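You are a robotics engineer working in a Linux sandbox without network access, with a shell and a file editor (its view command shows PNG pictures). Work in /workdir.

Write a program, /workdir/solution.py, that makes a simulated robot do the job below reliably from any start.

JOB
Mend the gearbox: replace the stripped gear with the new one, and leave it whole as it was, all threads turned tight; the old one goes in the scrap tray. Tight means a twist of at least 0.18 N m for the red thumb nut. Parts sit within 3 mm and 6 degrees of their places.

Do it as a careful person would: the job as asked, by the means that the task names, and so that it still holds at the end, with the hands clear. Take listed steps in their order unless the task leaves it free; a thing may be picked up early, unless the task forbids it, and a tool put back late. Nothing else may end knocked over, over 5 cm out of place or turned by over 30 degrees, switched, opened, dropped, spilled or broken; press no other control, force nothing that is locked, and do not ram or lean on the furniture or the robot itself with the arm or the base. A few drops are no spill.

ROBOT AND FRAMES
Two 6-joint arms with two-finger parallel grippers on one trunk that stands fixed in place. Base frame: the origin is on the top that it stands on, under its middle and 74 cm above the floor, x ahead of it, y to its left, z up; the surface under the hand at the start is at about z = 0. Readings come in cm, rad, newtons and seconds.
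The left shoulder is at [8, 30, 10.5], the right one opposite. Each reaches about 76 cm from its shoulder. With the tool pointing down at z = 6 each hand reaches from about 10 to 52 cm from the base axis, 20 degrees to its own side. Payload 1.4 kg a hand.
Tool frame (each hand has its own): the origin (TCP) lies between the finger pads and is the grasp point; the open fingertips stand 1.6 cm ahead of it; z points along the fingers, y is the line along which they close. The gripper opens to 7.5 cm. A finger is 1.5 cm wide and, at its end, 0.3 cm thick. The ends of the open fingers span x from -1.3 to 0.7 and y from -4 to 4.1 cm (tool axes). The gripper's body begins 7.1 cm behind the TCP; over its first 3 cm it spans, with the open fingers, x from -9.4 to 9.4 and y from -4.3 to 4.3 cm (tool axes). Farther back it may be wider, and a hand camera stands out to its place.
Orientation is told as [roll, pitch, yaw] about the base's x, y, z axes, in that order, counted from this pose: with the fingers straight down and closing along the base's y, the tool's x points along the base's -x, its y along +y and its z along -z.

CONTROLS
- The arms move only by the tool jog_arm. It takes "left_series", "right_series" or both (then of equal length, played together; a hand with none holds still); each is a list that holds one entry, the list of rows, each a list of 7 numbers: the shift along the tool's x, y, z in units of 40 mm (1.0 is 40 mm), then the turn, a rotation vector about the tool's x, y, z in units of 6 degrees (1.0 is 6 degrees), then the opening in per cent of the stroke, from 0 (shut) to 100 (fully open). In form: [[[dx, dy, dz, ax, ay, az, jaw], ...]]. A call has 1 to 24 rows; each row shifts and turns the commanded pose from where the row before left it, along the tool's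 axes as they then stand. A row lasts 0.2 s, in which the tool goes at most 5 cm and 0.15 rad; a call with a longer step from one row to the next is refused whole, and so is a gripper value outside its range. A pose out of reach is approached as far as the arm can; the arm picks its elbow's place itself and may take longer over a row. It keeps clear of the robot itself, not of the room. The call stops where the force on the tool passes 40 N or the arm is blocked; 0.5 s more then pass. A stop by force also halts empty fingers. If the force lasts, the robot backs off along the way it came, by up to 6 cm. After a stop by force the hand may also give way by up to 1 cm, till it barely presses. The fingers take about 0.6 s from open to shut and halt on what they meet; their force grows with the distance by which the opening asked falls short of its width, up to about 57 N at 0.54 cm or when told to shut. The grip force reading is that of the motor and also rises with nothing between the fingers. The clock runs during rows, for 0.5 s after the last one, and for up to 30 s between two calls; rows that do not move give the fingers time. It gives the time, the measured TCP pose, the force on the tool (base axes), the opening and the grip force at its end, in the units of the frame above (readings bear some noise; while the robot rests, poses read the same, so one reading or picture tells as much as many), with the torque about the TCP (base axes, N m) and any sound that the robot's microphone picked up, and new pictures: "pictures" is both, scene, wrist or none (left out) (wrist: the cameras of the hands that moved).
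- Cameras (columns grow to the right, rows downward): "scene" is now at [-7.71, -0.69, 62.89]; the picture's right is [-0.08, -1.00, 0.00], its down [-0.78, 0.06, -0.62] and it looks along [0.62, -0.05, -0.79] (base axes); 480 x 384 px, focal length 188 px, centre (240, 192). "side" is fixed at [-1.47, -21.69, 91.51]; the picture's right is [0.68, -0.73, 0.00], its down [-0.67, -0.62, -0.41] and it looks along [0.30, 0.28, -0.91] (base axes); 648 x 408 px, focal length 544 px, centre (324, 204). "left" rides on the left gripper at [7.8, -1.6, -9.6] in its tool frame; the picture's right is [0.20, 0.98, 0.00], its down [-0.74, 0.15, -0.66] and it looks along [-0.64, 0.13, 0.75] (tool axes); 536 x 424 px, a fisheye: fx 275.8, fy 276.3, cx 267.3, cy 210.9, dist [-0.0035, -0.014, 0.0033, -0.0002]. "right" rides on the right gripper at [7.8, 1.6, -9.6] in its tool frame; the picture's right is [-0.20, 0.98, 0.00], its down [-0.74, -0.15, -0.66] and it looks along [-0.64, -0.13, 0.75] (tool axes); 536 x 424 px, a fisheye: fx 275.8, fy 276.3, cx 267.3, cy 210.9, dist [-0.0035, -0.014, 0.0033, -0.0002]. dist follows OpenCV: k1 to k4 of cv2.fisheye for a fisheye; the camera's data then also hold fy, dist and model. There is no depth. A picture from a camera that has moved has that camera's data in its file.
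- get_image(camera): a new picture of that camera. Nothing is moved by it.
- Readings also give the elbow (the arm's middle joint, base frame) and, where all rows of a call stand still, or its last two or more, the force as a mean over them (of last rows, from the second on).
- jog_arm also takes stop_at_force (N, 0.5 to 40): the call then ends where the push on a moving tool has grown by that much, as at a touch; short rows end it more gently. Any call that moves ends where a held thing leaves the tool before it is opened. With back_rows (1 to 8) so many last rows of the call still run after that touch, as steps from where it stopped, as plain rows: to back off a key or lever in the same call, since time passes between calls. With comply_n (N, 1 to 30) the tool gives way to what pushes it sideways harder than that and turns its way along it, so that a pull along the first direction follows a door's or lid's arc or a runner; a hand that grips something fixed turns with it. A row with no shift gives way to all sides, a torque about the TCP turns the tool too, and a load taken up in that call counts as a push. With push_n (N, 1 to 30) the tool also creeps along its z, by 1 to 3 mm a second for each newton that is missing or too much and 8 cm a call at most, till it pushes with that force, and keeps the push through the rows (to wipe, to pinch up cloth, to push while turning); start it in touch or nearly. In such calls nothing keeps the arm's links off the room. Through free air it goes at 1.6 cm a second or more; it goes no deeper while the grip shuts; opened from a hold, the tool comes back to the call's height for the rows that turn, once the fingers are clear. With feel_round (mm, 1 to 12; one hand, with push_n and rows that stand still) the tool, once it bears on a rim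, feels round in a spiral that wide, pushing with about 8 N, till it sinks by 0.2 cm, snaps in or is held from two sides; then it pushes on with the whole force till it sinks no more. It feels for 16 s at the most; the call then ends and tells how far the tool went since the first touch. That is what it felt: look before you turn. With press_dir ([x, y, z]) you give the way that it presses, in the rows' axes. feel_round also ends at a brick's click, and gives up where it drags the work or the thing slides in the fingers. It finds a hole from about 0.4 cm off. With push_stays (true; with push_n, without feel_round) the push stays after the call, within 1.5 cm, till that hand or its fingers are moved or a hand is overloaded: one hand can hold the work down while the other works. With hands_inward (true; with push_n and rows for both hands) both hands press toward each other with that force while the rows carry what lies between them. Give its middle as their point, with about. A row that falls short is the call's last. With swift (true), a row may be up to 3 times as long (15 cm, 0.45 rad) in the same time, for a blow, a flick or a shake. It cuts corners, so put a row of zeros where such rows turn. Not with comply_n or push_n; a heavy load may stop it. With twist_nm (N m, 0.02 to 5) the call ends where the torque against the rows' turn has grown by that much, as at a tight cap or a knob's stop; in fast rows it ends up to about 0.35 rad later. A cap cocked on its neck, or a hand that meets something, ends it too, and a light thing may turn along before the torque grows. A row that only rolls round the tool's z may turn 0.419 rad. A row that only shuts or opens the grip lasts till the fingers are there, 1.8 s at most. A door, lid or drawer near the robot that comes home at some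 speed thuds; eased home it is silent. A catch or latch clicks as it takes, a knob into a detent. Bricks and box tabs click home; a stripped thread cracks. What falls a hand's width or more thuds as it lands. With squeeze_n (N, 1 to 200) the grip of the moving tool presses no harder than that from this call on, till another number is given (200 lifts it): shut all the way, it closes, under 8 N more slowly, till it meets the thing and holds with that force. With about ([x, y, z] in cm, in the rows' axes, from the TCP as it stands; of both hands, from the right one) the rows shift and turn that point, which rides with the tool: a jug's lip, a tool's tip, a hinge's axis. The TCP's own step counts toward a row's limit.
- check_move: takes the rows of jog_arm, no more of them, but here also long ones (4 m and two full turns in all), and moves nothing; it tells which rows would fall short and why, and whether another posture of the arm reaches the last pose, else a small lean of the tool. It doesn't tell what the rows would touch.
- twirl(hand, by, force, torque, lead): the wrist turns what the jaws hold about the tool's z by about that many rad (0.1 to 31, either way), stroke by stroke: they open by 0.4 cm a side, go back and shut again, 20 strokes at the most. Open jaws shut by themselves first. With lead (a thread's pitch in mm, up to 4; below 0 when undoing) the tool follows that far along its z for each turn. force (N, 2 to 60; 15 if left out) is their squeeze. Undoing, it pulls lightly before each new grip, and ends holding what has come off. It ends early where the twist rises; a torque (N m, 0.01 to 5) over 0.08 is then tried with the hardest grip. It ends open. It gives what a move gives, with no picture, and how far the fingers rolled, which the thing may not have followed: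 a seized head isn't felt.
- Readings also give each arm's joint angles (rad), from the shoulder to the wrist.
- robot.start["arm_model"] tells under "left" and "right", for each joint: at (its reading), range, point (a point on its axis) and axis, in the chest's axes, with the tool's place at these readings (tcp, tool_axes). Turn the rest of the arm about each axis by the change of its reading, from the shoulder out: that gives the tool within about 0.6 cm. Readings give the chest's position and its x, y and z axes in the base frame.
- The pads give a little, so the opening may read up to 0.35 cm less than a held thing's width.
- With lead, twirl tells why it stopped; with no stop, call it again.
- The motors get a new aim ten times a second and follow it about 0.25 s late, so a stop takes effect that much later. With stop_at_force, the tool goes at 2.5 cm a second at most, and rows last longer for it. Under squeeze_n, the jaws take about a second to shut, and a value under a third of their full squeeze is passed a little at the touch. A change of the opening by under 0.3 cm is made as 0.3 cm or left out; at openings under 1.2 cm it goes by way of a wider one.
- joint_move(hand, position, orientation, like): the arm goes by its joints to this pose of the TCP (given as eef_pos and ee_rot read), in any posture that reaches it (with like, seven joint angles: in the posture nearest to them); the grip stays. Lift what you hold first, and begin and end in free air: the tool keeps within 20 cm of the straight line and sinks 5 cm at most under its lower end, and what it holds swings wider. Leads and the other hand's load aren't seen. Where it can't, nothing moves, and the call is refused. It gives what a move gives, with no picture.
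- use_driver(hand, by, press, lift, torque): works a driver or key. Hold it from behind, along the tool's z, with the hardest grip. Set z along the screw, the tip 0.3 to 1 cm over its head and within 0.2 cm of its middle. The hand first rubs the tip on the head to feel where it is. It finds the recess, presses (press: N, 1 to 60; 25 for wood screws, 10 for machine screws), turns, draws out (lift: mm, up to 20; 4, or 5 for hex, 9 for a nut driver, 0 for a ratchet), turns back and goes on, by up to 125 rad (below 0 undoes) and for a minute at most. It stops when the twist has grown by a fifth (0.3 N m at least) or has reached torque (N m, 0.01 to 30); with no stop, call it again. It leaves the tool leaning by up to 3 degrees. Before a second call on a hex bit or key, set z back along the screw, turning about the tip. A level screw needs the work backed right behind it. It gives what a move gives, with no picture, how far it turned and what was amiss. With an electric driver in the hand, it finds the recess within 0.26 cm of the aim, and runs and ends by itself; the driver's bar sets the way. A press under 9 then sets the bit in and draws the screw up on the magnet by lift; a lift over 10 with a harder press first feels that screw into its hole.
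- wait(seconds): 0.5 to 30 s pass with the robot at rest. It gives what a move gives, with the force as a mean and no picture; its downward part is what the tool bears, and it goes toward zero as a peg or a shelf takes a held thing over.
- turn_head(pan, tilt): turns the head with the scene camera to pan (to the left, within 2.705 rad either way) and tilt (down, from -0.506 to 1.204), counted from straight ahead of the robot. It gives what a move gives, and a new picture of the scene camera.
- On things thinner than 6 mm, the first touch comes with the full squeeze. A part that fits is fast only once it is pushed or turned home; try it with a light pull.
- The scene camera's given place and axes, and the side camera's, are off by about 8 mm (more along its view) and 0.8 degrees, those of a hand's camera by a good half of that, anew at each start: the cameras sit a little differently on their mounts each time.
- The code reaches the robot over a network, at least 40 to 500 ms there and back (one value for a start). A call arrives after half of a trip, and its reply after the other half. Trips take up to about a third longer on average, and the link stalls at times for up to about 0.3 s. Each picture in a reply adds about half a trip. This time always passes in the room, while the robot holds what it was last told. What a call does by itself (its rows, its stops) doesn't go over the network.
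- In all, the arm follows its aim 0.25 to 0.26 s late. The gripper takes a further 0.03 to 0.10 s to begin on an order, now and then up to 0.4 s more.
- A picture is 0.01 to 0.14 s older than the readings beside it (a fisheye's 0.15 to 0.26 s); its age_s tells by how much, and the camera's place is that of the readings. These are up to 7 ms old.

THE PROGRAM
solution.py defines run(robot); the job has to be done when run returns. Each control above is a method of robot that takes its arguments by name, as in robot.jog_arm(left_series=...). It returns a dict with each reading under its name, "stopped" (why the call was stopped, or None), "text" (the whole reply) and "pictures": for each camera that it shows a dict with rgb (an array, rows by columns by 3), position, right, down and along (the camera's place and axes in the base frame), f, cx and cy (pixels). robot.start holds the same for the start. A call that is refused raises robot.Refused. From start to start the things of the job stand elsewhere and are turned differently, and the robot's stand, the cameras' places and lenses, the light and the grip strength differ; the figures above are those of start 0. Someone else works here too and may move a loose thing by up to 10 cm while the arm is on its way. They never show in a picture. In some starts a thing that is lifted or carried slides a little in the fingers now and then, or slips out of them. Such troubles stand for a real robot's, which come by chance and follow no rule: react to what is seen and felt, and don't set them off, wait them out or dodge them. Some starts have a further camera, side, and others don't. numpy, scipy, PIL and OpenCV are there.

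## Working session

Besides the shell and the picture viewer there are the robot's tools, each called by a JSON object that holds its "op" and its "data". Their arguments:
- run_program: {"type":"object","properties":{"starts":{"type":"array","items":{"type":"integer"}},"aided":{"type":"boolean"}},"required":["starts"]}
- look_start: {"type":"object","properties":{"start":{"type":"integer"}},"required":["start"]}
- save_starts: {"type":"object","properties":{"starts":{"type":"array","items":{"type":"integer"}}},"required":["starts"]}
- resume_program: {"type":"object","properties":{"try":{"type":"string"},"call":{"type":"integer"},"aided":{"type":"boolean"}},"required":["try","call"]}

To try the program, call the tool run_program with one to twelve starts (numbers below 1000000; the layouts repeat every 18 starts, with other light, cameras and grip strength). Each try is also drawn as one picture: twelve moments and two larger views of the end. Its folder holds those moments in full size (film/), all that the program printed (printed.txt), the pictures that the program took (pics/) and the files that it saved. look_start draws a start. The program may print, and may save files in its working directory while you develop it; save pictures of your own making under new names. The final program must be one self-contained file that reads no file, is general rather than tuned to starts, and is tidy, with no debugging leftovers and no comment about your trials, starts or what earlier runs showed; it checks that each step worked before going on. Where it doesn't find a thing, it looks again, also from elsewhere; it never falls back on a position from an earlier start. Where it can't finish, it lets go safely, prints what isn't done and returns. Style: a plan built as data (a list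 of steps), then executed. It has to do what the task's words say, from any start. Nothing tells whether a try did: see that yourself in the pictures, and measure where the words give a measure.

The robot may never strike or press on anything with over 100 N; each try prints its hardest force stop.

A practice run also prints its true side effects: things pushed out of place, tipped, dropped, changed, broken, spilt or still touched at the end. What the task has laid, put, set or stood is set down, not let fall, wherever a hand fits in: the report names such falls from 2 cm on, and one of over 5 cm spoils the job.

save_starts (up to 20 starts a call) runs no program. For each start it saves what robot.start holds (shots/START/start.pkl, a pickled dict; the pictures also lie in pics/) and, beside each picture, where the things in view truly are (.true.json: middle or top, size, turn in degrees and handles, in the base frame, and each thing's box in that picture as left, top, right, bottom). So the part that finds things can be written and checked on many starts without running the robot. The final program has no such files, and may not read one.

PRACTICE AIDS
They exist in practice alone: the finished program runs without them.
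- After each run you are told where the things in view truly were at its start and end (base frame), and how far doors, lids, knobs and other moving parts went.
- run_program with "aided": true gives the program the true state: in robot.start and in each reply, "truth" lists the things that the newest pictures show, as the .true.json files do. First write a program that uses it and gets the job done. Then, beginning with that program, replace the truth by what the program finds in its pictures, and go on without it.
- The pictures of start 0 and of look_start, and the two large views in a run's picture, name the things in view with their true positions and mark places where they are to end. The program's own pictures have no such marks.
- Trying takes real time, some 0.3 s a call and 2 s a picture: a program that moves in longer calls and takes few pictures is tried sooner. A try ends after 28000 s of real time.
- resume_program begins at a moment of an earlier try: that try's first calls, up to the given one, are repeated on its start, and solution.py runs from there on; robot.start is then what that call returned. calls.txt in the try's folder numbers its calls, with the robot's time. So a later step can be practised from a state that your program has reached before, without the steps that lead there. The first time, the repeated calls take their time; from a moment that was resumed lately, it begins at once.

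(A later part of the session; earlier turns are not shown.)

View /workdir/dev/v.png

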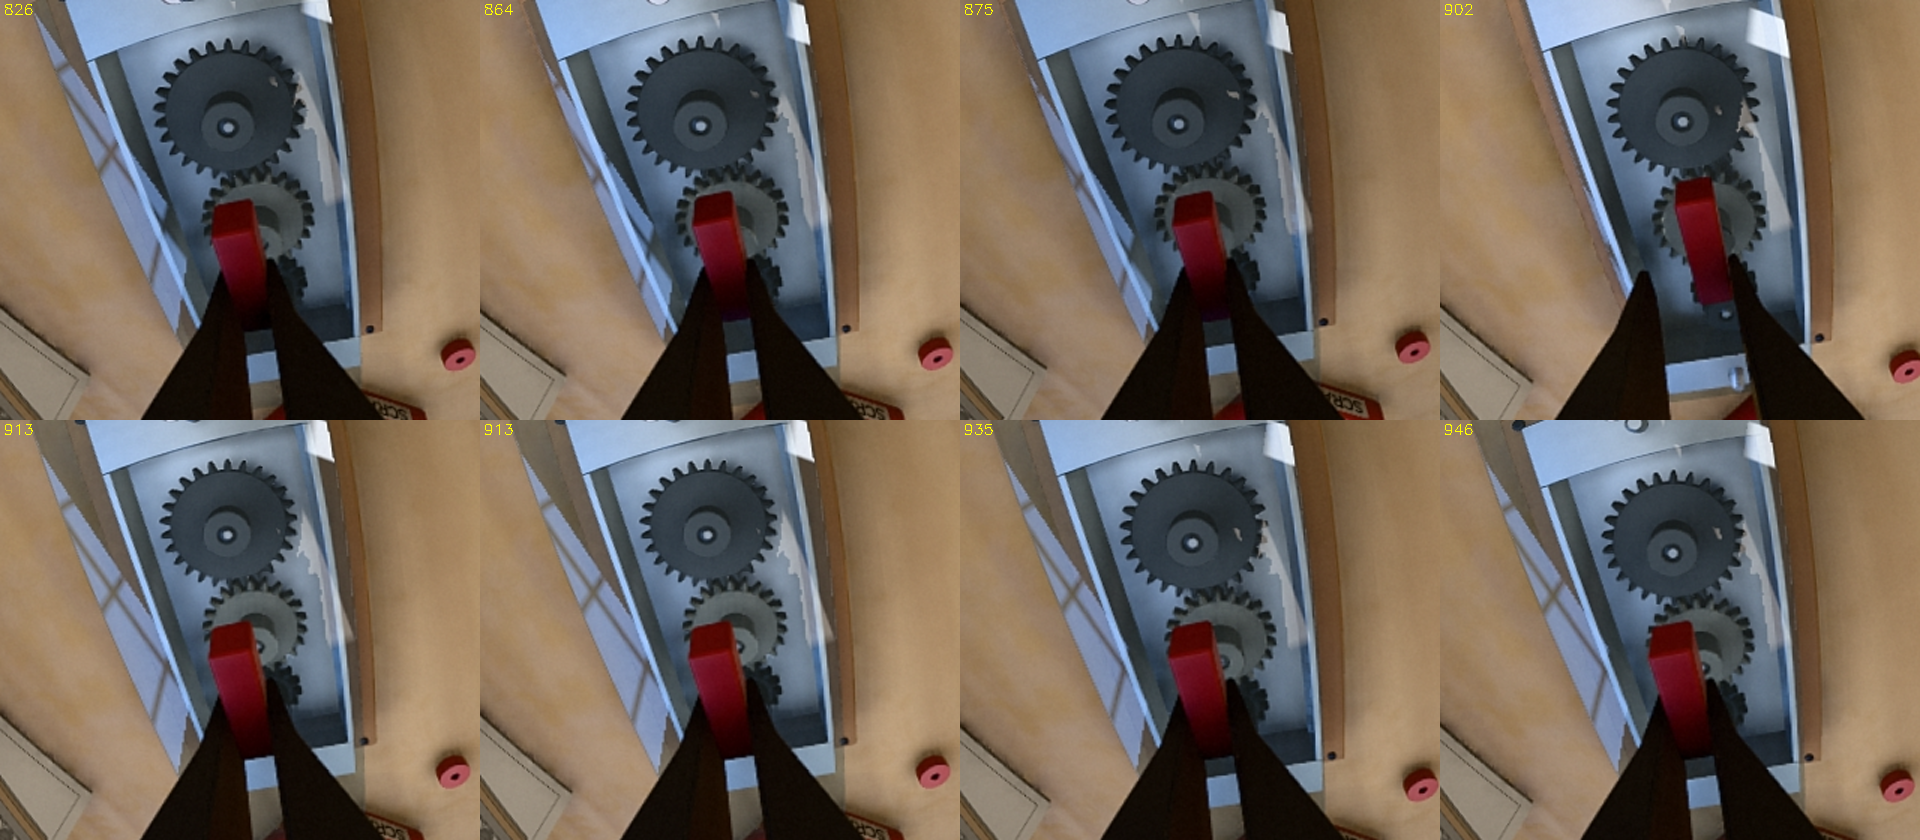

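```bash
cd /workdir; ls; ls src dev; wc -l src/*
```

```text
dev
pics
runs
shots
solution.py
src
start0
dev:
L.py
Mn.pkl
TR.pkl
arm.py
ba0.py
ba1.py
ba2.py
ba3.py
base.py
cam.py
dimfit.py
e1.py
e2.py
e3.py
e4.py
fing.pkl
hand.py
kin.py
lay.py
lib.py
mk.sh
plot.py
rep.py
scenes0.png
scenes1.png
scenes2.png
show.py
side0.png
t0.py
t1.py
t10.py
t11.py
t12.py
t13.py
t14.py
t2.py
t3.py
t4.py
t5.py
t6.py
t7.py
t8.py
t9.py
trk.py
v.png

src:
a_geo.py
b_cam.py
c_things.py
d_hand.py
dbg.py
e_find.py
f_job.py
g_steps.py
mk.py
x1.py
x2.py
x3.py
x4.py
x5.py
x6.py
x7.py
xm.py
z_main.py
  164 src/a_geo.py
  196 src/b_cam.py
   81 src/c_things.py
  311 src/d_hand.py
   63 src/dbg.py
  183 src/e_find.py
  181 src/f_job.py
  449 src/g_steps.py
    9 src/mk.py
   34 src/x1.py
   63 src/x2.py
   76 src/x3.py
   37 src/x4.py
   20 src/x5.py
   25 src/x6.py
   17 src/x7.py
    5 src/xm.py
   61 src/z_main.py
 1975 total
```

```bash
cd /workdir; cat src/a*.py src/b*.py src/c*.py
```

```text
"""Replace the stripped gear of the gearbox with the new one.

Lengths are in cm and angles in rad. Poses are 4 x 4 matrices.
"""
import re
from collections import namedtuple
from contextlib import suppress

import cv2
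import numpy as np
from scipy import ndimage
from scipy.optimize import least_squares
from scipy.spatial.transform import Rotation
import pickle  #D


class Trouble(Exception):
    """A step did not do what it should."""


# ---------------------------------------------------------------- geometry

FINGERS_DOWN = np.diag([-1.0, 1.0, -1.0, 1.0])


def pose(position=(0, 0, 0), turn=(0, 0, 0)):
    """The pose at a position, turned by a rotation vector."""
    matrix = np.eye(4)
    matrix[:3, :3] = Rotation.from_rotvec(turn).as_matrix()
    matrix[:3, 3] = position
    return matrix


def from_axes(axes, position):
    matrix = pose(position)
    matrix[:3, :3] = Rotation.from_matrix(np.transpose(axes)).as_matrix()
    return matrix


def from_vector(vector):
    return pose(vector[:3], vector[3:])


def to_vector(matrix):
    return np.r_[matrix[:3, 3], Rotation.from_matrix(matrix[:3, :3]).as_rotvec()]


def inverse(matrix):
    result = np.eye(4)
    result[:3, :3] = matrix[:3, :3].T
    result[:3, 3] = -matrix[:3, :3].T @ matrix[:3, 3]
    return result


def apply(matrix, points):
    return np.asarray(points) @ matrix[:3, :3].T + matrix[:3, 3]


def upright(x, y, z, yaw=0.0):
    return pose((x, y, z), (0, 0, yaw))


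def pointing_down(x, y, z, yaw):
    return upright(x, y, z, yaw) @ FINGERS_DOWN


def raised(matrix, height):
    return pose((0, 0, height)) @ matrix


def yaw_of(matrix):
    """The turn about the vertical of an upright thing or of a tool that points down."""
    return np.arctan2(-matrix[0, 1], matrix[1, 1])


def tilt_of(matrix):
    return np.arccos(np.clip(matrix[2, 2], -1, 1))


def levelled(matrix):
    return upright(*matrix[:3, 3], yaw_of(matrix))


def apart(first, second):
    """How far two poses are from each other, seen from above."""
    return length(first[:2, 3] - second[:2, 3])


def wrap(angle, period=2 * np.pi):
    return (angle + period / 2) % period - period / 2


def length(vector):
    return np.linalg.norm(vector, axis=-1)


def unit(vector):
    return vector / np.maximum(length(vector), 1e-9)[..., None]


class Chain:
    """Forward and inverse kinematics of one arm."""

    JOINTS = [0, 1, 3, 4, 5, 6]

    def __init__(self, start, side):
        model = start["arm_model"][side]
        chest = np.array(start["chest position"])
        self.at = np.array(model["at"])[self.JOINTS]
        self.limits = np.array(model["range"])[self.JOINTS]
        self.points = np.array(model["point"])[self.JOINTS] + chest
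        self.axes = unit(np.array(model["axis"])[self.JOINTS])
        self.home = from_axes(model["tool_axes"], np.array(model["tcp"]) + chest)
        self.foot = self.points[0, :2]
        self.mirror = np.sign(self.axes[0, 2])
        self.cross = np.array([np.cross(np.eye(3), axis) for axis in self.axes])

    def jacobian(self, joints):
        """The tool's pose, and how it shifts and turns with each joint."""
        matrix = np.eye(4)
        points, axes = np.zeros((2, 6, 3))
        for i, angle in enumerate(joints - self.at):
            points[i] = matrix[:3, :3] @ self.points[i] + matrix[:3, 3]
            axes[i] = matrix[:3, :3] @ self.axes[i]
            step, cross = np.eye(4), self.cross[i]
            step[:3, :3] += np.sin(angle) * cross + (1 - np.cos(angle)) * cross @ cross
            step[:3, 3] = self.points[i] - step[:3, :3] @ self.points[i]
            matrix = matrix @ step
        matrix = matrix @ self.home
        return matrix, np.vstack([np.cross(axes, matrix[:3, 3] - points).T, axes.T])

    def forward(self, joints):
        return self.jacobian(joints)[0]

    def polar(self, matrix):
        """Distance, bearing and height of a pose from the arm's foot."""
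        x, y = matrix[:2, 3] - self.foot
        return np.array([np.hypot(x, y), np.arctan2(y, x), matrix[2, 3]])

    def position(self, distance, bearing, height):
        return np.r_[self.foot + distance * np.array([np.cos(bearing), np.sin(bearing)]), height]

    def backward(self, goal):
        """The joint angles that give the goal pose with the elbow up, or None."""
        bearing = self.polar(goal)[1]
        joints = np.array([self.mirror * bearing, 0.3, 1.7, 1.2, np.pi / 2, self.mirror * wrap(bearing - yaw_of(goal))])
        weight = np.array([1, 1, 1, 20, 20, 20.0])
        for _ in range(30):
            matrix, jacobian = self.jacobian(joints)
            turn = Rotation.from_matrix(goal[:3, :3] @ matrix[:3, :3].T).as_rotvec()
            error = weight * np.r_[goal[:3, 3] - matrix[:3, 3], turn]
            if np.abs(error).max() < 1e-5:
                return joints
            jacobian *= weight[:, None]
            step = np.linalg.solve(jacobian.T @ jacobian + 1e-3 * np.eye(6), jacobian.T @ error)
            joints += step * min(1, 0.5 / np.abs(step).max())
        return None

    def margin(self, joints):
        """How far the joints stay from their limits; below zero if out of reach."""
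        if joints is None:
            return -1.0
        return min((joints - self.limits[:, 0]).min(), (self.limits[:, 1] - joints).min())


# ------------------------------------------------------------------ cameras

class Picture:
    """One picture with the model of its lens."""

    def __init__(self, data):
        self.rgb = data["rgb"]
        self.focal = np.array([data["f"], data.get("fy", data["f"])])
        self.centre = np.array([data["cx"], data["cy"]])
        self.fisheye = data["dist"] if data.get("model") == "fisheye" else None
        self.pose = from_axes([data["right"], data["down"], data["along"]], data["position"])
        self.smooth = cv2.GaussianBlur(self.rgb.astype(np.float32), (0, 0), 0.6)
        self.free = np.zeros(self.rgb.shape[:2], np.uint8)
        self.free[2:-2, 2:-2] = 1

    def stretch(self, angle):
        return np.polyval([*self.fisheye[::-1], 1], angle ** 2)

    def project(self, points):
        """Pixels of points given in the camera's frame."""
        points = np.asarray(points, float)
        if self.fisheye is None:
            return points[..., :2] / np.maximum(points[..., 2:], 1e-3) * self.focal + self.centre
        angle = np.arctan2(length(points[..., :2]), points[..., 2])
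        return unit(points[..., :2]) * (angle * self.stretch(angle))[..., None] * self.focal + self.centre

    def pixels(self, points):
        """Pixels of points given in the base frame."""
        return self.project(apply(inverse(self.pose), points))

    def colours(self, pixels):
        x, y = np.float32(pixels[..., 0]), np.float32(pixels[..., 1])
        return cv2.remap(self.smooth, x, y, cv2.INTER_CUBIC, borderMode=cv2.BORDER_REPLICATE)

    def shows(self, pixels):
        x, y = np.float32(pixels[..., 0]), np.float32(pixels[..., 1])
        return cv2.remap(self.free, x, y, cv2.INTER_NEAREST, borderValue=0) > 0


# ------------------------------------------------------------- edge fitting
# An edge model is an array with one row for each point of an edge: the point,
# the edge's direction, the side that is brighter, and the mix of red, green
# and blue in which it is brighter.

RED, GREEN, BLUE = np.eye(3)
NOT_RED = GREEN - 0.4 * RED
WARM = RED - 0.6 * BLUE


def straight_edge(start, end, bright_side, mix, count, span=(0.02, 0.98)):
    start, end = np.array(start, float), np.array(end, float)
    points = start + np.linspace(*span, count)[:, None] * (end - start)
    return np.c_[points, np.tile(np.r_[unit(end - start), bright_side, mix], (count, 1))]


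def round_edge(centre, radius, sign, mix, count):
    """A level circle that is brighter outside (sign 1) or inside (sign -1)."""
    angle = np.arange(count) * 2 * np.pi / count
    out = np.c_[np.cos(angle), np.sin(angle), 0 * angle]
    return np.c_[centre + radius * out, np.cross([0, 0, 1], out), sign * out, np.tile(mix, (count, 1))]


def cylinder_outline(eye, radius, bottom, top, sign, mix, count):
    """The outline of an upright cylinder seen from above."""
    edges = []
    for z, near in ((bottom, True), (top, False)):
        circle = round_edge([0, 0, z], radius, sign, mix, count)
        edges.append(circle[(circle[:, :2] @ eye[:2] > radius ** 2) == near])
    if length(eye[:2]) > 2 * radius:
        for way in (1, -1):
            angle = np.arctan2(eye[1], eye[0]) + way * np.arccos(radius / length(eye[:2]))
            out = np.array([np.cos(angle), np.sin(angle), 0])
            edges.append(straight_edge(radius * out + [0, 0, bottom], radius * out + [0, 0, top],
                                       sign * out, mix, 5, (0.15, 0.85)))
    return np.vstack(edges)


def box_outline(eye, low, high, mix, spacing=0.15):
    """The outline of a box that is darker than what lies behind it."""
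    corners = np.array([low, high], float)
    edges = []
    for a, b, along in ((0, 1, 2), (1, 2, 0), (2, 0, 1)):
        for i, j in np.ndindex(2, 2):
            outward = np.zeros(3)
            outward[[a, b]] = 2 * i - 1, 2 * j - 1
            ends = corners.copy()
            ends[:, a], ends[:, b] = corners[i, a], corners[j, b]
            facing = (eye - ends[0]) * outward > 0
            if facing[a] != facing[b]:
                outward[a if facing[a] else b] = 0
                size = corners[1, along] - corners[0, along]
                span = (0.15 / size, 1 - 0.15 / size)
                side = outward - np.dot(outward, unit(eye - ends[0])) * unit(eye - ends[0])
                edges.append(straight_edge(*ends, side, mix, int(size / spacing), span))
    return np.vstack(edges)


def rectangle_edge(half_x, half_y, z, sign, mix, spacing=0.35):
    """A level rectangle that is brighter outside (sign 1) or inside (sign -1)."""
    edges = []
    for s in (1, -1):
        edges.append(straight_edge([-half_x, s * half_y, z], [half_x, s * half_y, z],
                                   [0, s * sign, 0], mix, int(2 * half_x / spacing)))
        edges.append(straight_edge([s * half_x, -half_y, z], [s * half_x, half_y, z],
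                                   [s * sign, 0, 0], mix, int(2 * half_y / spacing)))
    return np.vstack(edges)


def find_edges(picture, seen_as, edges, reach):
    """Seek each edge point across its edge: pixels, normals, weights, and which are in view."""
    def project(points):
        return picture.project(apply(seen_as, points))

    pixels = project(edges[:, :3])
    along = unit(project(edges[:, :3] + 0.01 * edges[:, 3:6]) - pixels)
    across = along[:, ::-1] * [-1, 1]
    bright = project(edges[:, :3] + 0.01 * edges[:, 6:9]) - pixels
    across *= np.where((across * bright).sum(1) < 0, -1, 1)[:, None]
    steps = np.arange(-reach - 1, reach + 1.01, 0.5)
    line = pixels[:, None] + steps[None, :, None] * across[:, None]
    colours = np.mean([picture.colours(line + k * along[:, None]) for k in (-1, 0, 1)], 0)
    profile = (colours * edges[:, None, 9:12]).sum(2)
    slope = profile[:, 2:] - profile[:, :-2]
    before, middle, after = slope[:, :-2], slope[:, 1:-1], slope[:, 2:]
    steps, shown = steps[2:-2], picture.shows(line)[:, 2:-2]
    peak = (middle >= before) & (middle > after) & shown
    score = np.where(peak, np.sqrt(np.maximum(middle, 0)) * np.exp(-0.5 * (steps / reach) ** 2), 0)
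    best = np.arange(len(edges)), score.argmax(1)
    a, b, c = before[best], middle[best], after[best]
    shift = steps[best[1]] + 0.25 * (a - c) / np.minimum(a - 2 * b + c, -1e-6)
    in_view = shown[:, len(steps) // 2]
    found = (score[best] > 0) & (b > 4) & in_view
    return pixels + shift[:, None] * across, across, np.where(found, np.minimum(b / 15, 1), 0), in_view


class Fit:
    """The pose of an edge model fitted to a picture.

    The model is a function from the camera's place, in the thing's frame, to the edges
    that show from there. Spread says how far the thing may be from the guess, along and
    about its own axes. Count is the number of edge points that were met, and share their
    part of those in view, lengthwise or crosswise, whichever is less.
    """

    def __init__(self, picture, guess, model, spread, reaches):
        start = inverse(picture.pose) @ guess
        change, prior = np.zeros(6), np.asarray(spread, float) ** -2
        self.pose, self.count, self.share, self.cost = guess, 0, 0.0, 1.0
        for reach in reaches:
            seen_as = start @ from_vector(change)
            edges = model(inverse(seen_as)[:3, 3])
            if len(edges) == 0:
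                return
            pixels, across, weight, in_view = find_edges(picture, seen_as, edges, reach)

            def misses(vector):
                points = apply(start @ from_vector(vector), edges[:, :3])
                return ((picture.project(points) - pixels) * across).sum(1)

            change, miss = robust_steps(misses, change, weight, max(0.6, reach / 2.5), prior)
        self.pose = guess @ from_vector(change)
        miss = np.where(weight > 0, np.abs(miss), np.inf)
        lengthwise = np.abs(edges[:, 3]) > 0.7
        groups = [in_view & lengthwise, in_view & ~lengthwise]
        self.count = int((miss < 1).sum())
        self.share = min([(miss[group] < 1).mean() for group in groups if group.sum() > 8], default=0.0)
        self.cost = np.minimum(miss[in_view] ** 2, 1).mean() if in_view.any() else 1.0
        self.dbg = edges, pixels, weight, miss, in_view  #D


def robust_steps(misses, vector, weight, scale, prior):
    """A few Gauss-Newton steps that discount misses beyond the scale."""
    for _ in range(4):
        miss = misses(vector)
        jacobian = np.transpose([(misses(vector + step) - miss) / 1e-4 for step in 1e-4 * np.eye(6)])
        trust = weight / (1 + (miss / scale) ** 2) ** 2 / scale ** 2
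        normal = jacobian.T @ (jacobian * trust[:, None]) + np.diag(prior)
        vector = vector - np.linalg.solve(normal, jacobian.T @ (trust * miss) + prior * vector)
    return vector, misses(vector)


def behind_box(points, eye, low, high):
    rays = np.where(np.abs(eye - points) < 1e-9, 1e-9, eye - points)
    a, b = (np.array(low) - points) / rays, (np.array(high) - points) / rays
    return np.maximum(np.minimum(a, b).max(1), 0) < np.minimum(np.maximum(a, b).min(1), 1)


def behind_cylinder(points, eye, centre, radius, bottom, top):
    rays = eye - points
    ends = np.clip((np.array([[bottom], [top]]) - points[:, 2]) / rays[:, 2], 0, 1)
    first, last = ends.min(0), ends.max(0)
    nearest = ((np.array(centre) - points[:, :2]) * rays[:, :2]).sum(1) / np.maximum(length(rays[:, :2]) ** 2, 1e-9)
    nearest = np.clip(nearest, first, last)[:, None]
    return (last > first) & (length(points[:, :2] + nearest * rays[:, :2] - centre) < radius)


# --------------------------------------------------------------- the things
# The gearbox's frame lies on the table under its middle, x towards the large gear.

CASE_HALF = (9.6, 3.7)
CASE_TOP = 5.2
WELL_HALF = (7.31, 3.41)
WELL_FLOOR = 2.72
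PLATE_TOP = 2.28
STUD_X = 8.4
STUD_TOP = 6.4
COVER_TOP = 5.7
SHAFT_X = -1.16
GEARS = ((-4.8, 1.6), (SHAFT_X, 2.4), (3.68, 2.8))  # x and outer radius
COVER_PLATE, HOLE_RADIUS = 0.5, 0.37
HANDLE_HALF, HANDLE_TOP = (1.94, 0.56), 2.3
GEAR_ROOT, GEAR_DISC, GEAR_HEIGHT = 1.92, 0.81, 2.37
NUT_RADIUS, NUT_NECK, NUT_HEIGHT = 1.267, 0.455, 1.395

CASE_EDGES = np.vstack(
    [rectangle_edge(*CASE_HALF, CASE_TOP, -1, BLUE), rectangle_edge(*WELL_HALF, CASE_TOP, 1, BLUE),
     rectangle_edge(*WELL_HALF, WELL_FLOOR, -1, BLUE)]
    + [round_edge([x, y, PLATE_TOP], 0.25, 1, RED, 10) for x in (10.2, -10.2) for y in (4.8, -4.8)])


def case_model(nuts, covered):
    """The gearbox with nuts on the given ends, with or without its cover."""
    def model(eye):
        points, sides = CASE_EDGES[:, :3], CASE_EDGES[:, 6:9]
        floor, plate = points[:, 2] == WELL_FLOOR, points[:, 2] == PLATE_TOP
        rim = ~floor & ~plate & (np.abs(points[:, :2]) < np.add(WELL_HALF, 0.1)).all(1)
        through = points + (eye - points) * ((CASE_TOP - points[:, 2]) / (eye[2] - points[:, 2]))[:, None]
        hidden = floor & (np.abs(through[:, :2]) > np.subtract(WELL_HALF, 0.15)).any(1)
        outline = np.add(CASE_HALF, 0.15)
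        hidden |= plate & behind_box(points, eye, [*-outline, PLATE_TOP + 0.05], [*outline, COVER_TOP])
        hidden |= rim & ((unit(eye - points) * sides).sum(1) > -0.06)
        for x, radius in GEARS:
            hidden |= behind_cylinder(points, eye, (x, 0), radius + 0.1, 2.8, 3.6)
            hidden |= behind_cylinder(points, eye, (x, 0), 0.95, 2.8, 5.1)
        for end in (1, -1):
            shape = (1.45, 5.6, 7.2) if end in nuts else (0.4, 5.3, STUD_TOP)
            hidden |= behind_cylinder(points, eye, (end * STUD_X, 0), *shape)
        if covered:
            hidden |= behind_box(points, eye, [-2.15, -0.75, 5.6], [2.15, 0.75, 7.6])
        return CASE_EDGES[~hidden]
    return model


def nut_model(eye):
    """A thumb nut; its frame lies in the middle of its lower face."""
    return np.vstack([cylinder_outline(eye, NUT_RADIUS, NUT_NECK, NUT_HEIGHT, 1, GREEN, 64),
                      round_edge([0, 0, NUT_HEIGHT], 0.325, 1, RED, 20)])


def cover_model(eye):
    """The clear cover with its red handle; its frame lies in the middle of its lower face."""
    handle = box_outline(eye, [-HANDLE_HALF[0], -HANDLE_HALF[1], COVER_PLATE], [*HANDLE_HALF, HANDLE_TOP], NOT_RED)
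    holes = [round_edge([x, 0, COVER_PLATE], HOLE_RADIUS, -1, WARM, 16) for x in (STUD_X, -STUD_X)]
    plate = box_outline(eye, [-CASE_HALF[0], -CASE_HALF[1], 0], [*CASE_HALF, COVER_PLATE], WARM, 0.3)
    return np.vstack([handle, plate, *holes])


def gear_model(eye):
    """The disc and bore of the middle gear; its frame lies in the middle of its lower face."""
    disc = round_edge([0, 0, GEAR_DISC], GEAR_ROOT, -1, RED, 88)
    hidden = behind_cylinder(disc[:, :3], eye, (0, 0), 0.9, GEAR_DISC, GEAR_HEIGHT + 0.05)
    return np.vstack([disc[~hidden], round_edge([0, 0, GEAR_HEIGHT], 0.335, 1, RED, 24)])


def tooth_phase(picture, gear, teeth, radius, z, mix):
    """The angle of a tooth in the gear's frame, and how clearly the teeth show (0 to 1)."""
    ring = round_edge([0, 0, z], radius, 1, mix, 12 * teeth)[:, :3]
    pixels = picture.pixels(apply(gear, ring))[None]
    values = picture.colours(pixels)[0] @ mix
    values -= ndimage.uniform_filter1d(values, 12, mode="wrap")
    eye = apply(inverse(gear), picture.pose[:3, 3])
    use = ndimage.minimum_filter1d(picture.shows(pixels)[0], 12, mode="wrap")
    use &= ~behind_cylinder(ring, eye, (0, 0), 0.9, GEAR_DISC, GEAR_HEIGHT)
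    wave = (values * np.exp(1j * teeth * np.arctan2(ring[:, 1], ring[:, 0])))[use].sum()
    return np.angle(wave) / teeth, np.abs(wave) / max(np.abs(values[use]).sum(), 1e-9)
```

```bash
cd /workdir; cat src/d_hand.py
```

```text
# ---------------------------------------------------------------- the hands

STROKE = 7.5
ROLL_LIMIT = 2.0
TRAVEL_HEIGHT = 11.0
CAMERA_MOUNT = {"right": (7.8141, 1.6117, -9.7106, -0.5146, -0.6324, 1.6902),
                "left": (7.8137, -1.6174, -9.6511, -0.5996, -0.4884, 1.3037)}
# Corners of a finger's outline as its hand's camera sees it: x, y beyond the pad, z.
FINGER = np.array([[0.595, 2.39, -5.175], [0.6, 0.735, -1.185], [0.575, 0.26, 1.57],
                   [0.45, 0.015, 1.64], [-0.8, -0.035, 1.24], [-5.7, 0.245, -4.27]])
# How far friction keeps each joint behind its aim.
LAG = np.array([5, 10, 10, 9, 7, 8]) * 1e-3


def finger_outline(width, sign):
    return FINGER * [1, sign, 1] + [0, sign * width / 2, 0]


def finger_edges(width):
    edges = []
    for s in (1, -1):
        corners = finger_outline(width, s)
        sides = [((0, s, 0), 24, (0.05, 0.95)), ((0, s, 0), 12, (0.1, 0.9)), ((0, 0, 1), 2, (0.4, 0.6)),
                 ((0, -s, 0.5), 3, (0.15, 0.6)), ((0, -s, 0), 30, (0.06, 0.8))]
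        for start, end, (side, count, span) in zip(corners, corners[1:], sides):
            edges.append(straight_edge(start, end, side, RED, count, span))
    return np.vstack(edges)


class Link:
    """Passes calls to the robot and keeps the newest readings."""

    def __init__(self, robot):
        self.robot = robot
        self.readings = robot.start

    def call(self, name, **arguments):
        try:
            reply = getattr(self.robot, name)(**arguments)
        except self.robot.Refused as refusal:
            raise Trouble(f"{name} was refused: {refusal}") from refusal
        if "left_eef_pos" in reply:
            self.readings = reply
        return reply


class Hand:
    """One arm with its gripper and camera.

    The joints are soft, so the hand keeps apart what it has told them (aim), what they
    read (joints) and what these readings are off by (offset).
    """

    def __init__(self, link, side):
        self.link, self.side = link, side
        self.chain = Chain(link.robot.start, side)
        self.offset = np.zeros(6)
        self.mount = from_vector(CAMERA_MOUNT[side])
        self.jaw = 100.0
        self.load = None
        self.aim = self.joints()
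        self.goal = self.aim.copy()

    def reading(self, name):
        return self.link.readings[f"{self.side}_{name}"]

    def joints(self):
        read = pose(self.reading("eef_pos"), Rotation.from_euler("xyz", self.reading("ee_rot")).as_rotvec())
        joints = self.chain.backward(read @ FINGERS_DOWN)
        return np.array(self.reading("joint angles"))[Chain.JOINTS] if joints is None else joints

    def pose_at(self, joints):
        return self.chain.forward(joints + self.offset)

    def tool(self):
        return self.pose_at(self.joints())

    def exact(self, goal):
        """Joint readings at which the tool has the goal pose, or None."""
        joints = self.chain.backward(goal)
        return None if joints is None else joints - self.offset

    def solve(self, goal):
        """Like exact, but leans the tool outward where the wrist cannot bend far enough."""
        outward = unit(goal[:2, 3] - self.chain.foot)
        lean = 0.0
        while lean < 0.7:
            leaned = goal.copy()
            leaned[:3, :3] = pose(turn=lean * np.array([outward[1], -outward[0], 0]))[:3, :3] @ goal[:3, :3]
            joints = self.exact(leaned)
            margin = self.chain.margin(joints)
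            if margin > 0.035:
                return joints
            if joints is not None and abs(joints[5]) > ROLL_LIMIT:
                break
            lean += np.clip((0.035 - margin) / 3, 0.004, 0.08)
        raise Trouble(f"the {self.side} hand cannot reach {goal[:3, 3].round(1)}")

    def strain(self, goal):
        """How awkward it is for the arm to work at a pose and to rise from it."""
        try:
            joints = [self.solve(raised(goal, height)) for height in (0, 3)]
        except Trouble:
            return np.inf
        leans = [length(self.pose_at(some)[:3, 2] - goal[:3, 2]) for some in joints]
        roll = self.chain.mirror * joints[0][5]
        return 100 * leans[0] + 30 * leans[1] + 0.2 * (roll - 0.6) ** 2 + 10 * max(0, abs(roll) - 1.6)

    def path(self, first, goal, step, turn=0.13):
        """Joint angles on the way to a pose, round the arm's foot, by at most step and turn in a row."""
        last = self.solve(goal)
        start = self.pose_at(first)
        ends = self.chain.polar(start), self.chain.polar(goal)
        count = max(length(goal[:3, 3] - start[:3, 3]) / step, np.abs(last - first)[[0, 3, 4, 5]].sum() / turn)
        count = int(np.ceil(count + 1e-6))
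        shares = np.arange(1, count) / count
        if count > 3:
            shares = np.r_[0.4 / count, shares, 1 - 0.4 / count]
        path = []
        for share in shares:
            between = self.pose_at(first + share * (last - first))
            between[:3, 3] = self.chain.position(*(ends[0] + share * (ends[1] - ends[0])))
            path.append(self.solve(between))
        return path + [last]

    def route(self, goal):
        """The way to a pose that passes over the things on the table: up, across and down."""
        start = self.pose_at(self.goal)
        if apart(start, goal) < 1 and abs(wrap(yaw_of(start) - yaw_of(goal))) < 0.3:
            return self.path(self.goal, goal, 1.2)
        height = max(TRAVEL_HEIGHT, min(start[2, 3], goal[2, 3]))
        route = [self.goal]
        if start[2, 3] < height - 0.2:
            route += self.path(route[-1], raised(start, height - start[2, 3]), 1.2)
        route += self.path(route[-1], raised(goal, max(0, height - goal[2, 3])), 2.5)
        if goal[2, 3] < height:
            route += self.path(route[-1], goal, 1.2)
        return route[1:]

    def rows(self, aims):
        poses = [self.chain.forward(joints) for joints in [self.aim, *aims]]
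        steps = [to_vector(inverse(a) @ b) for a, b in zip(poses, poses[1:])]
        return [[*map(float, np.r_[step[:3] / 4, np.degrees(step[3:]) / 6]), self.jaw] for step in steps]

    def passable(self, path):
        """How many steps of a path the arm can take before it would meet the robot itself."""
        reply = self.link.call("check_move", **{f"{self.side}_series": [self.rows(path)]})
        short = re.search(r"\d+", reply.get(f"{self.side} hand would fall short", ""))
        return int(short.group()) - 1 if short else len(path)

    def allows(self, goal):
        """Whether the arm can travel to a pose."""
        try:
            route = self.route(goal)
        except Trouble:
            return False
        route = route[::-int(np.ceil(len(route) / 24))][::-1]
        return self.passable(route) == len(route)

    def sweep(self, goal):
        """The lowest and the highest yaw that the tool can roll to from a pose."""
        step, limits = 0.16, []
        for way in (-1, 1):
            path = []
            for turn in way * step * np.arange(24):
                joints = self.exact(goal @ pose(turn=(0, 0, -turn)))
                if self.chain.margin(joints) < 0.035 or turn and abs(joints[5]) > ROLL_LIMIT - 0.12:
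                    break
                path.append(joints)
            count = self.passable(path) if path else 0
            limits.append(yaw_of(goal) + way * step * (count - 1 - (count < len(path))))
        if limits[1] - limits[0] < 0.6:
            raise Trouble(f"the {self.side} hand has no room to turn")
        return limits

    def play(self, aims, **options):
        """Lead the aim through these joint angles. Returns whether a twist ended the move."""
        fine = [self.aim]
        for aim, row in zip(aims, np.array(self.rows(aims))):
            count = int(np.ceil(max(length(row[:3]) / 1.15, length(row[3:6]) / 1.38, 1e-6)))
            fine += list(np.linspace(fine[-1], aim, count + 1)[1:])
        for first in range(1, len(fine), 24):
            batch = fine[first:first + 24]
            reply = self.link.call("jog_arm", **{f"{self.side}_series": [self.rows(batch)]}, **options)
            self.aim = batch[-1]
            stopped = reply["stopped"] or ("out of reach" if "out of reach" in reply["text"] else None)
            if stopped:
                note("STOP", self.side, stopped[:70])  #D
                self.aim = self.goal = self.joints()
                if "twist_nm" in options and "torque" in stopped:
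                    return True
                raise Trouble(f"the {self.side} hand was {stopped}")
        return False

    def follow(self, path, **options):
        """Take the joints along a path, each aimed ahead by what its friction holds back."""
        lead = np.clip(self.aim - self.goal, -LAG, LAG)
        aims = []
        for joints in path:
            lead = np.clip(lead + 4 * (joints - self.goal), -LAG, LAG)
            aims.append(joints + lead)
            self.goal = joints
        stopped = self.play(aims, **options)
        lags(self, path, lead)  #D
        return stopped

    def move(self, goal, step):
        self.follow(self.path(self.goal, goal, step))

    def lift(self, height, step=1.0):
        self.move(raised(self.pose_at(self.goal), height), step)

    def travel(self, goal):
        self.follow(self.route(goal))

    def relax(self):
        """Stop pressing on whatever the tool touches."""
        self.goal = self.joints()
        self.play([self.goal])

    def settle(self, goal, tolerance=0.07, tries=8):
        """Nudge the joints until the tool rests within the tolerance of the goal."""
        self.goal = self.solve(goal)
        for attempt in range(tries + 1):
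            joints = self.joints()
            jacobian = self.chain.jacobian(joints + self.offset)[1]
            missing = self.goal - joints
            error = jacobian @ missing
            level = abs(error[2]) < max(0.15, 2 * tolerance) and length(error[3:]) < 0.015
            if level and length(error[:2]) < tolerance or attempt == tries:
                break
            if level and length(error[:2]) < 0.25:
                missing = np.r_[0, 0, 0, np.linalg.solve(jacobian[:2, 3:5], error[:2]), 0]
            way = np.sign(missing) * (np.abs(missing) > 0.0015)
            aim = joints + np.abs(way) * missing + way * LAG
            stuck = (way != 0) & ((aim - self.aim) * way < 0.002)
            aim = np.where(stuck, self.aim + way * np.clip(np.abs(missing), 0.002, 0.02), aim)
            self.play([aim, aim])
        note(self.side, "settle", attempt, error[:3]) if length(error[:3]) > 0.35 else 0  #D
        return length(error[:2])

    def grip(self, opening, squeeze=None):
        """Set the jaws to an opening in cm."""
        self.jaw = float(np.clip(opening / STROKE * 100, 0, 100))
        self.play([self.aim], **({} if squeeze is None else {"squeeze_n": squeeze}))
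        return self.reading("width")

    def roll(self, angle, turn=0.13, **options):
        """Turn about the tool's z; a positive angle does up a thread."""
        goal = self.pose_at(self.goal) @ pose(turn=(0, 0, angle))
        return self.follow(self.path(self.goal, goal, 1, turn), **options)

    def look(self):
        """A picture from the hand's camera, placed by the corrected readings, the gripper masked."""
        self.link.call("wait", seconds=0.5)
        picture = Picture(self.link.call("get_image", camera=self.side)["pictures"][self.side])
        picture.pose = self.tool() @ self.mount
        picture.width = self.reading("width")
        self.mask_gripper(picture)
        keep(self, picture)  #D
        return picture

    def mask_gripper(self, picture):
        rows, columns = np.indices(picture.free.shape)
        picture.free[(rows > 330) | (np.hypot(columns - picture.centre[0], rows - picture.centre[1]) > 270)] = 0
        gripper = np.zeros_like(picture.free)
        for sign in (1, -1):
            corners = finger_outline(picture.width, sign)
            corners = np.vstack([corners, corners[-1] + [0, 2 * sign, -2.5], corners[0] + [0, 0, -2]])
            outline = np.vstack([np.linspace(a, b, 8) for a, b in zip(corners, corners[1:])])
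            cv2.fillPoly(gripper, [np.int32(picture.project(apply(inverse(self.mount), outline)).round())], 1)
        picture.free[cv2.dilate(gripper, np.ones((7, 7))) > 0] = 0

    def fit_mount(self, pictures):
        """Find where the camera sits on the gripper from the outlines of the open fingers."""
        nominal, change = from_vector(CAMERA_MOUNT[self.side]), np.zeros(6)
        prior = np.array([0.3, 0.3, 0.5, 0.005, 0.005, 0.005]) ** -2
        edges = [finger_edges(picture.width) for picture in pictures]
        points = np.vstack(edges)[:, :3]
        for picture in pictures:
            picture.free[:] = 1
        for reach in (20, 14, 10, 6, 4, 3, 2, 2, 2):
            seen_as = inverse(nominal @ from_vector(change))
            found = [find_edges(picture, seen_as, some, reach) for picture, some in zip(pictures, edges)]
            pixels, across, weight, _ = map(np.concatenate, zip(*found))

            def misses(vector):
                seen = apply(inverse(nominal @ from_vector(vector)), points)
                return ((pictures[0].project(seen) - pixels) * across).sum(1)

            change, miss = robust_steps(misses, change, weight, max(0.6, reach / 2.5), prior)
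        self.mount = nominal @ from_vector(change)
        return ((np.abs(miss) < 0.7) & (weight > 0)).mean()

    def fit_offset(self, views, case):
        """Find the joints' offsets from views of the gearbox: (joints, its pose in the camera's frame)."""
        def misses(unknown):
            placed = pose((*unknown[6:8], 0)) @ case @ upright(0, 0, 0, unknown[8])
            rows = []
            for joints, seen_as in views:
                by_arm = self.chain.forward(joints + unknown[:6])
                by_sight = placed @ inverse(self.mount @ seen_as)
                rows.append(to_vector(inverse(by_arm) @ by_sight) * [10, 10, 10, 200, 200, 200])
            return np.r_[np.ravel(rows), unknown / [0.03, 0.03, 0.03, 0.03, 0.03, 0.03, 1.5, 1.5, 0.1]]

        result = least_squares(misses, np.zeros(9))
        self.offset = result.x[:6]
        note(self.side, "offset", np.degrees(self.offset).round(1), result.x[6:], np.abs(result.fun[:-9]).max())  #D
        return np.abs(result.fun[:-9]).max()
```

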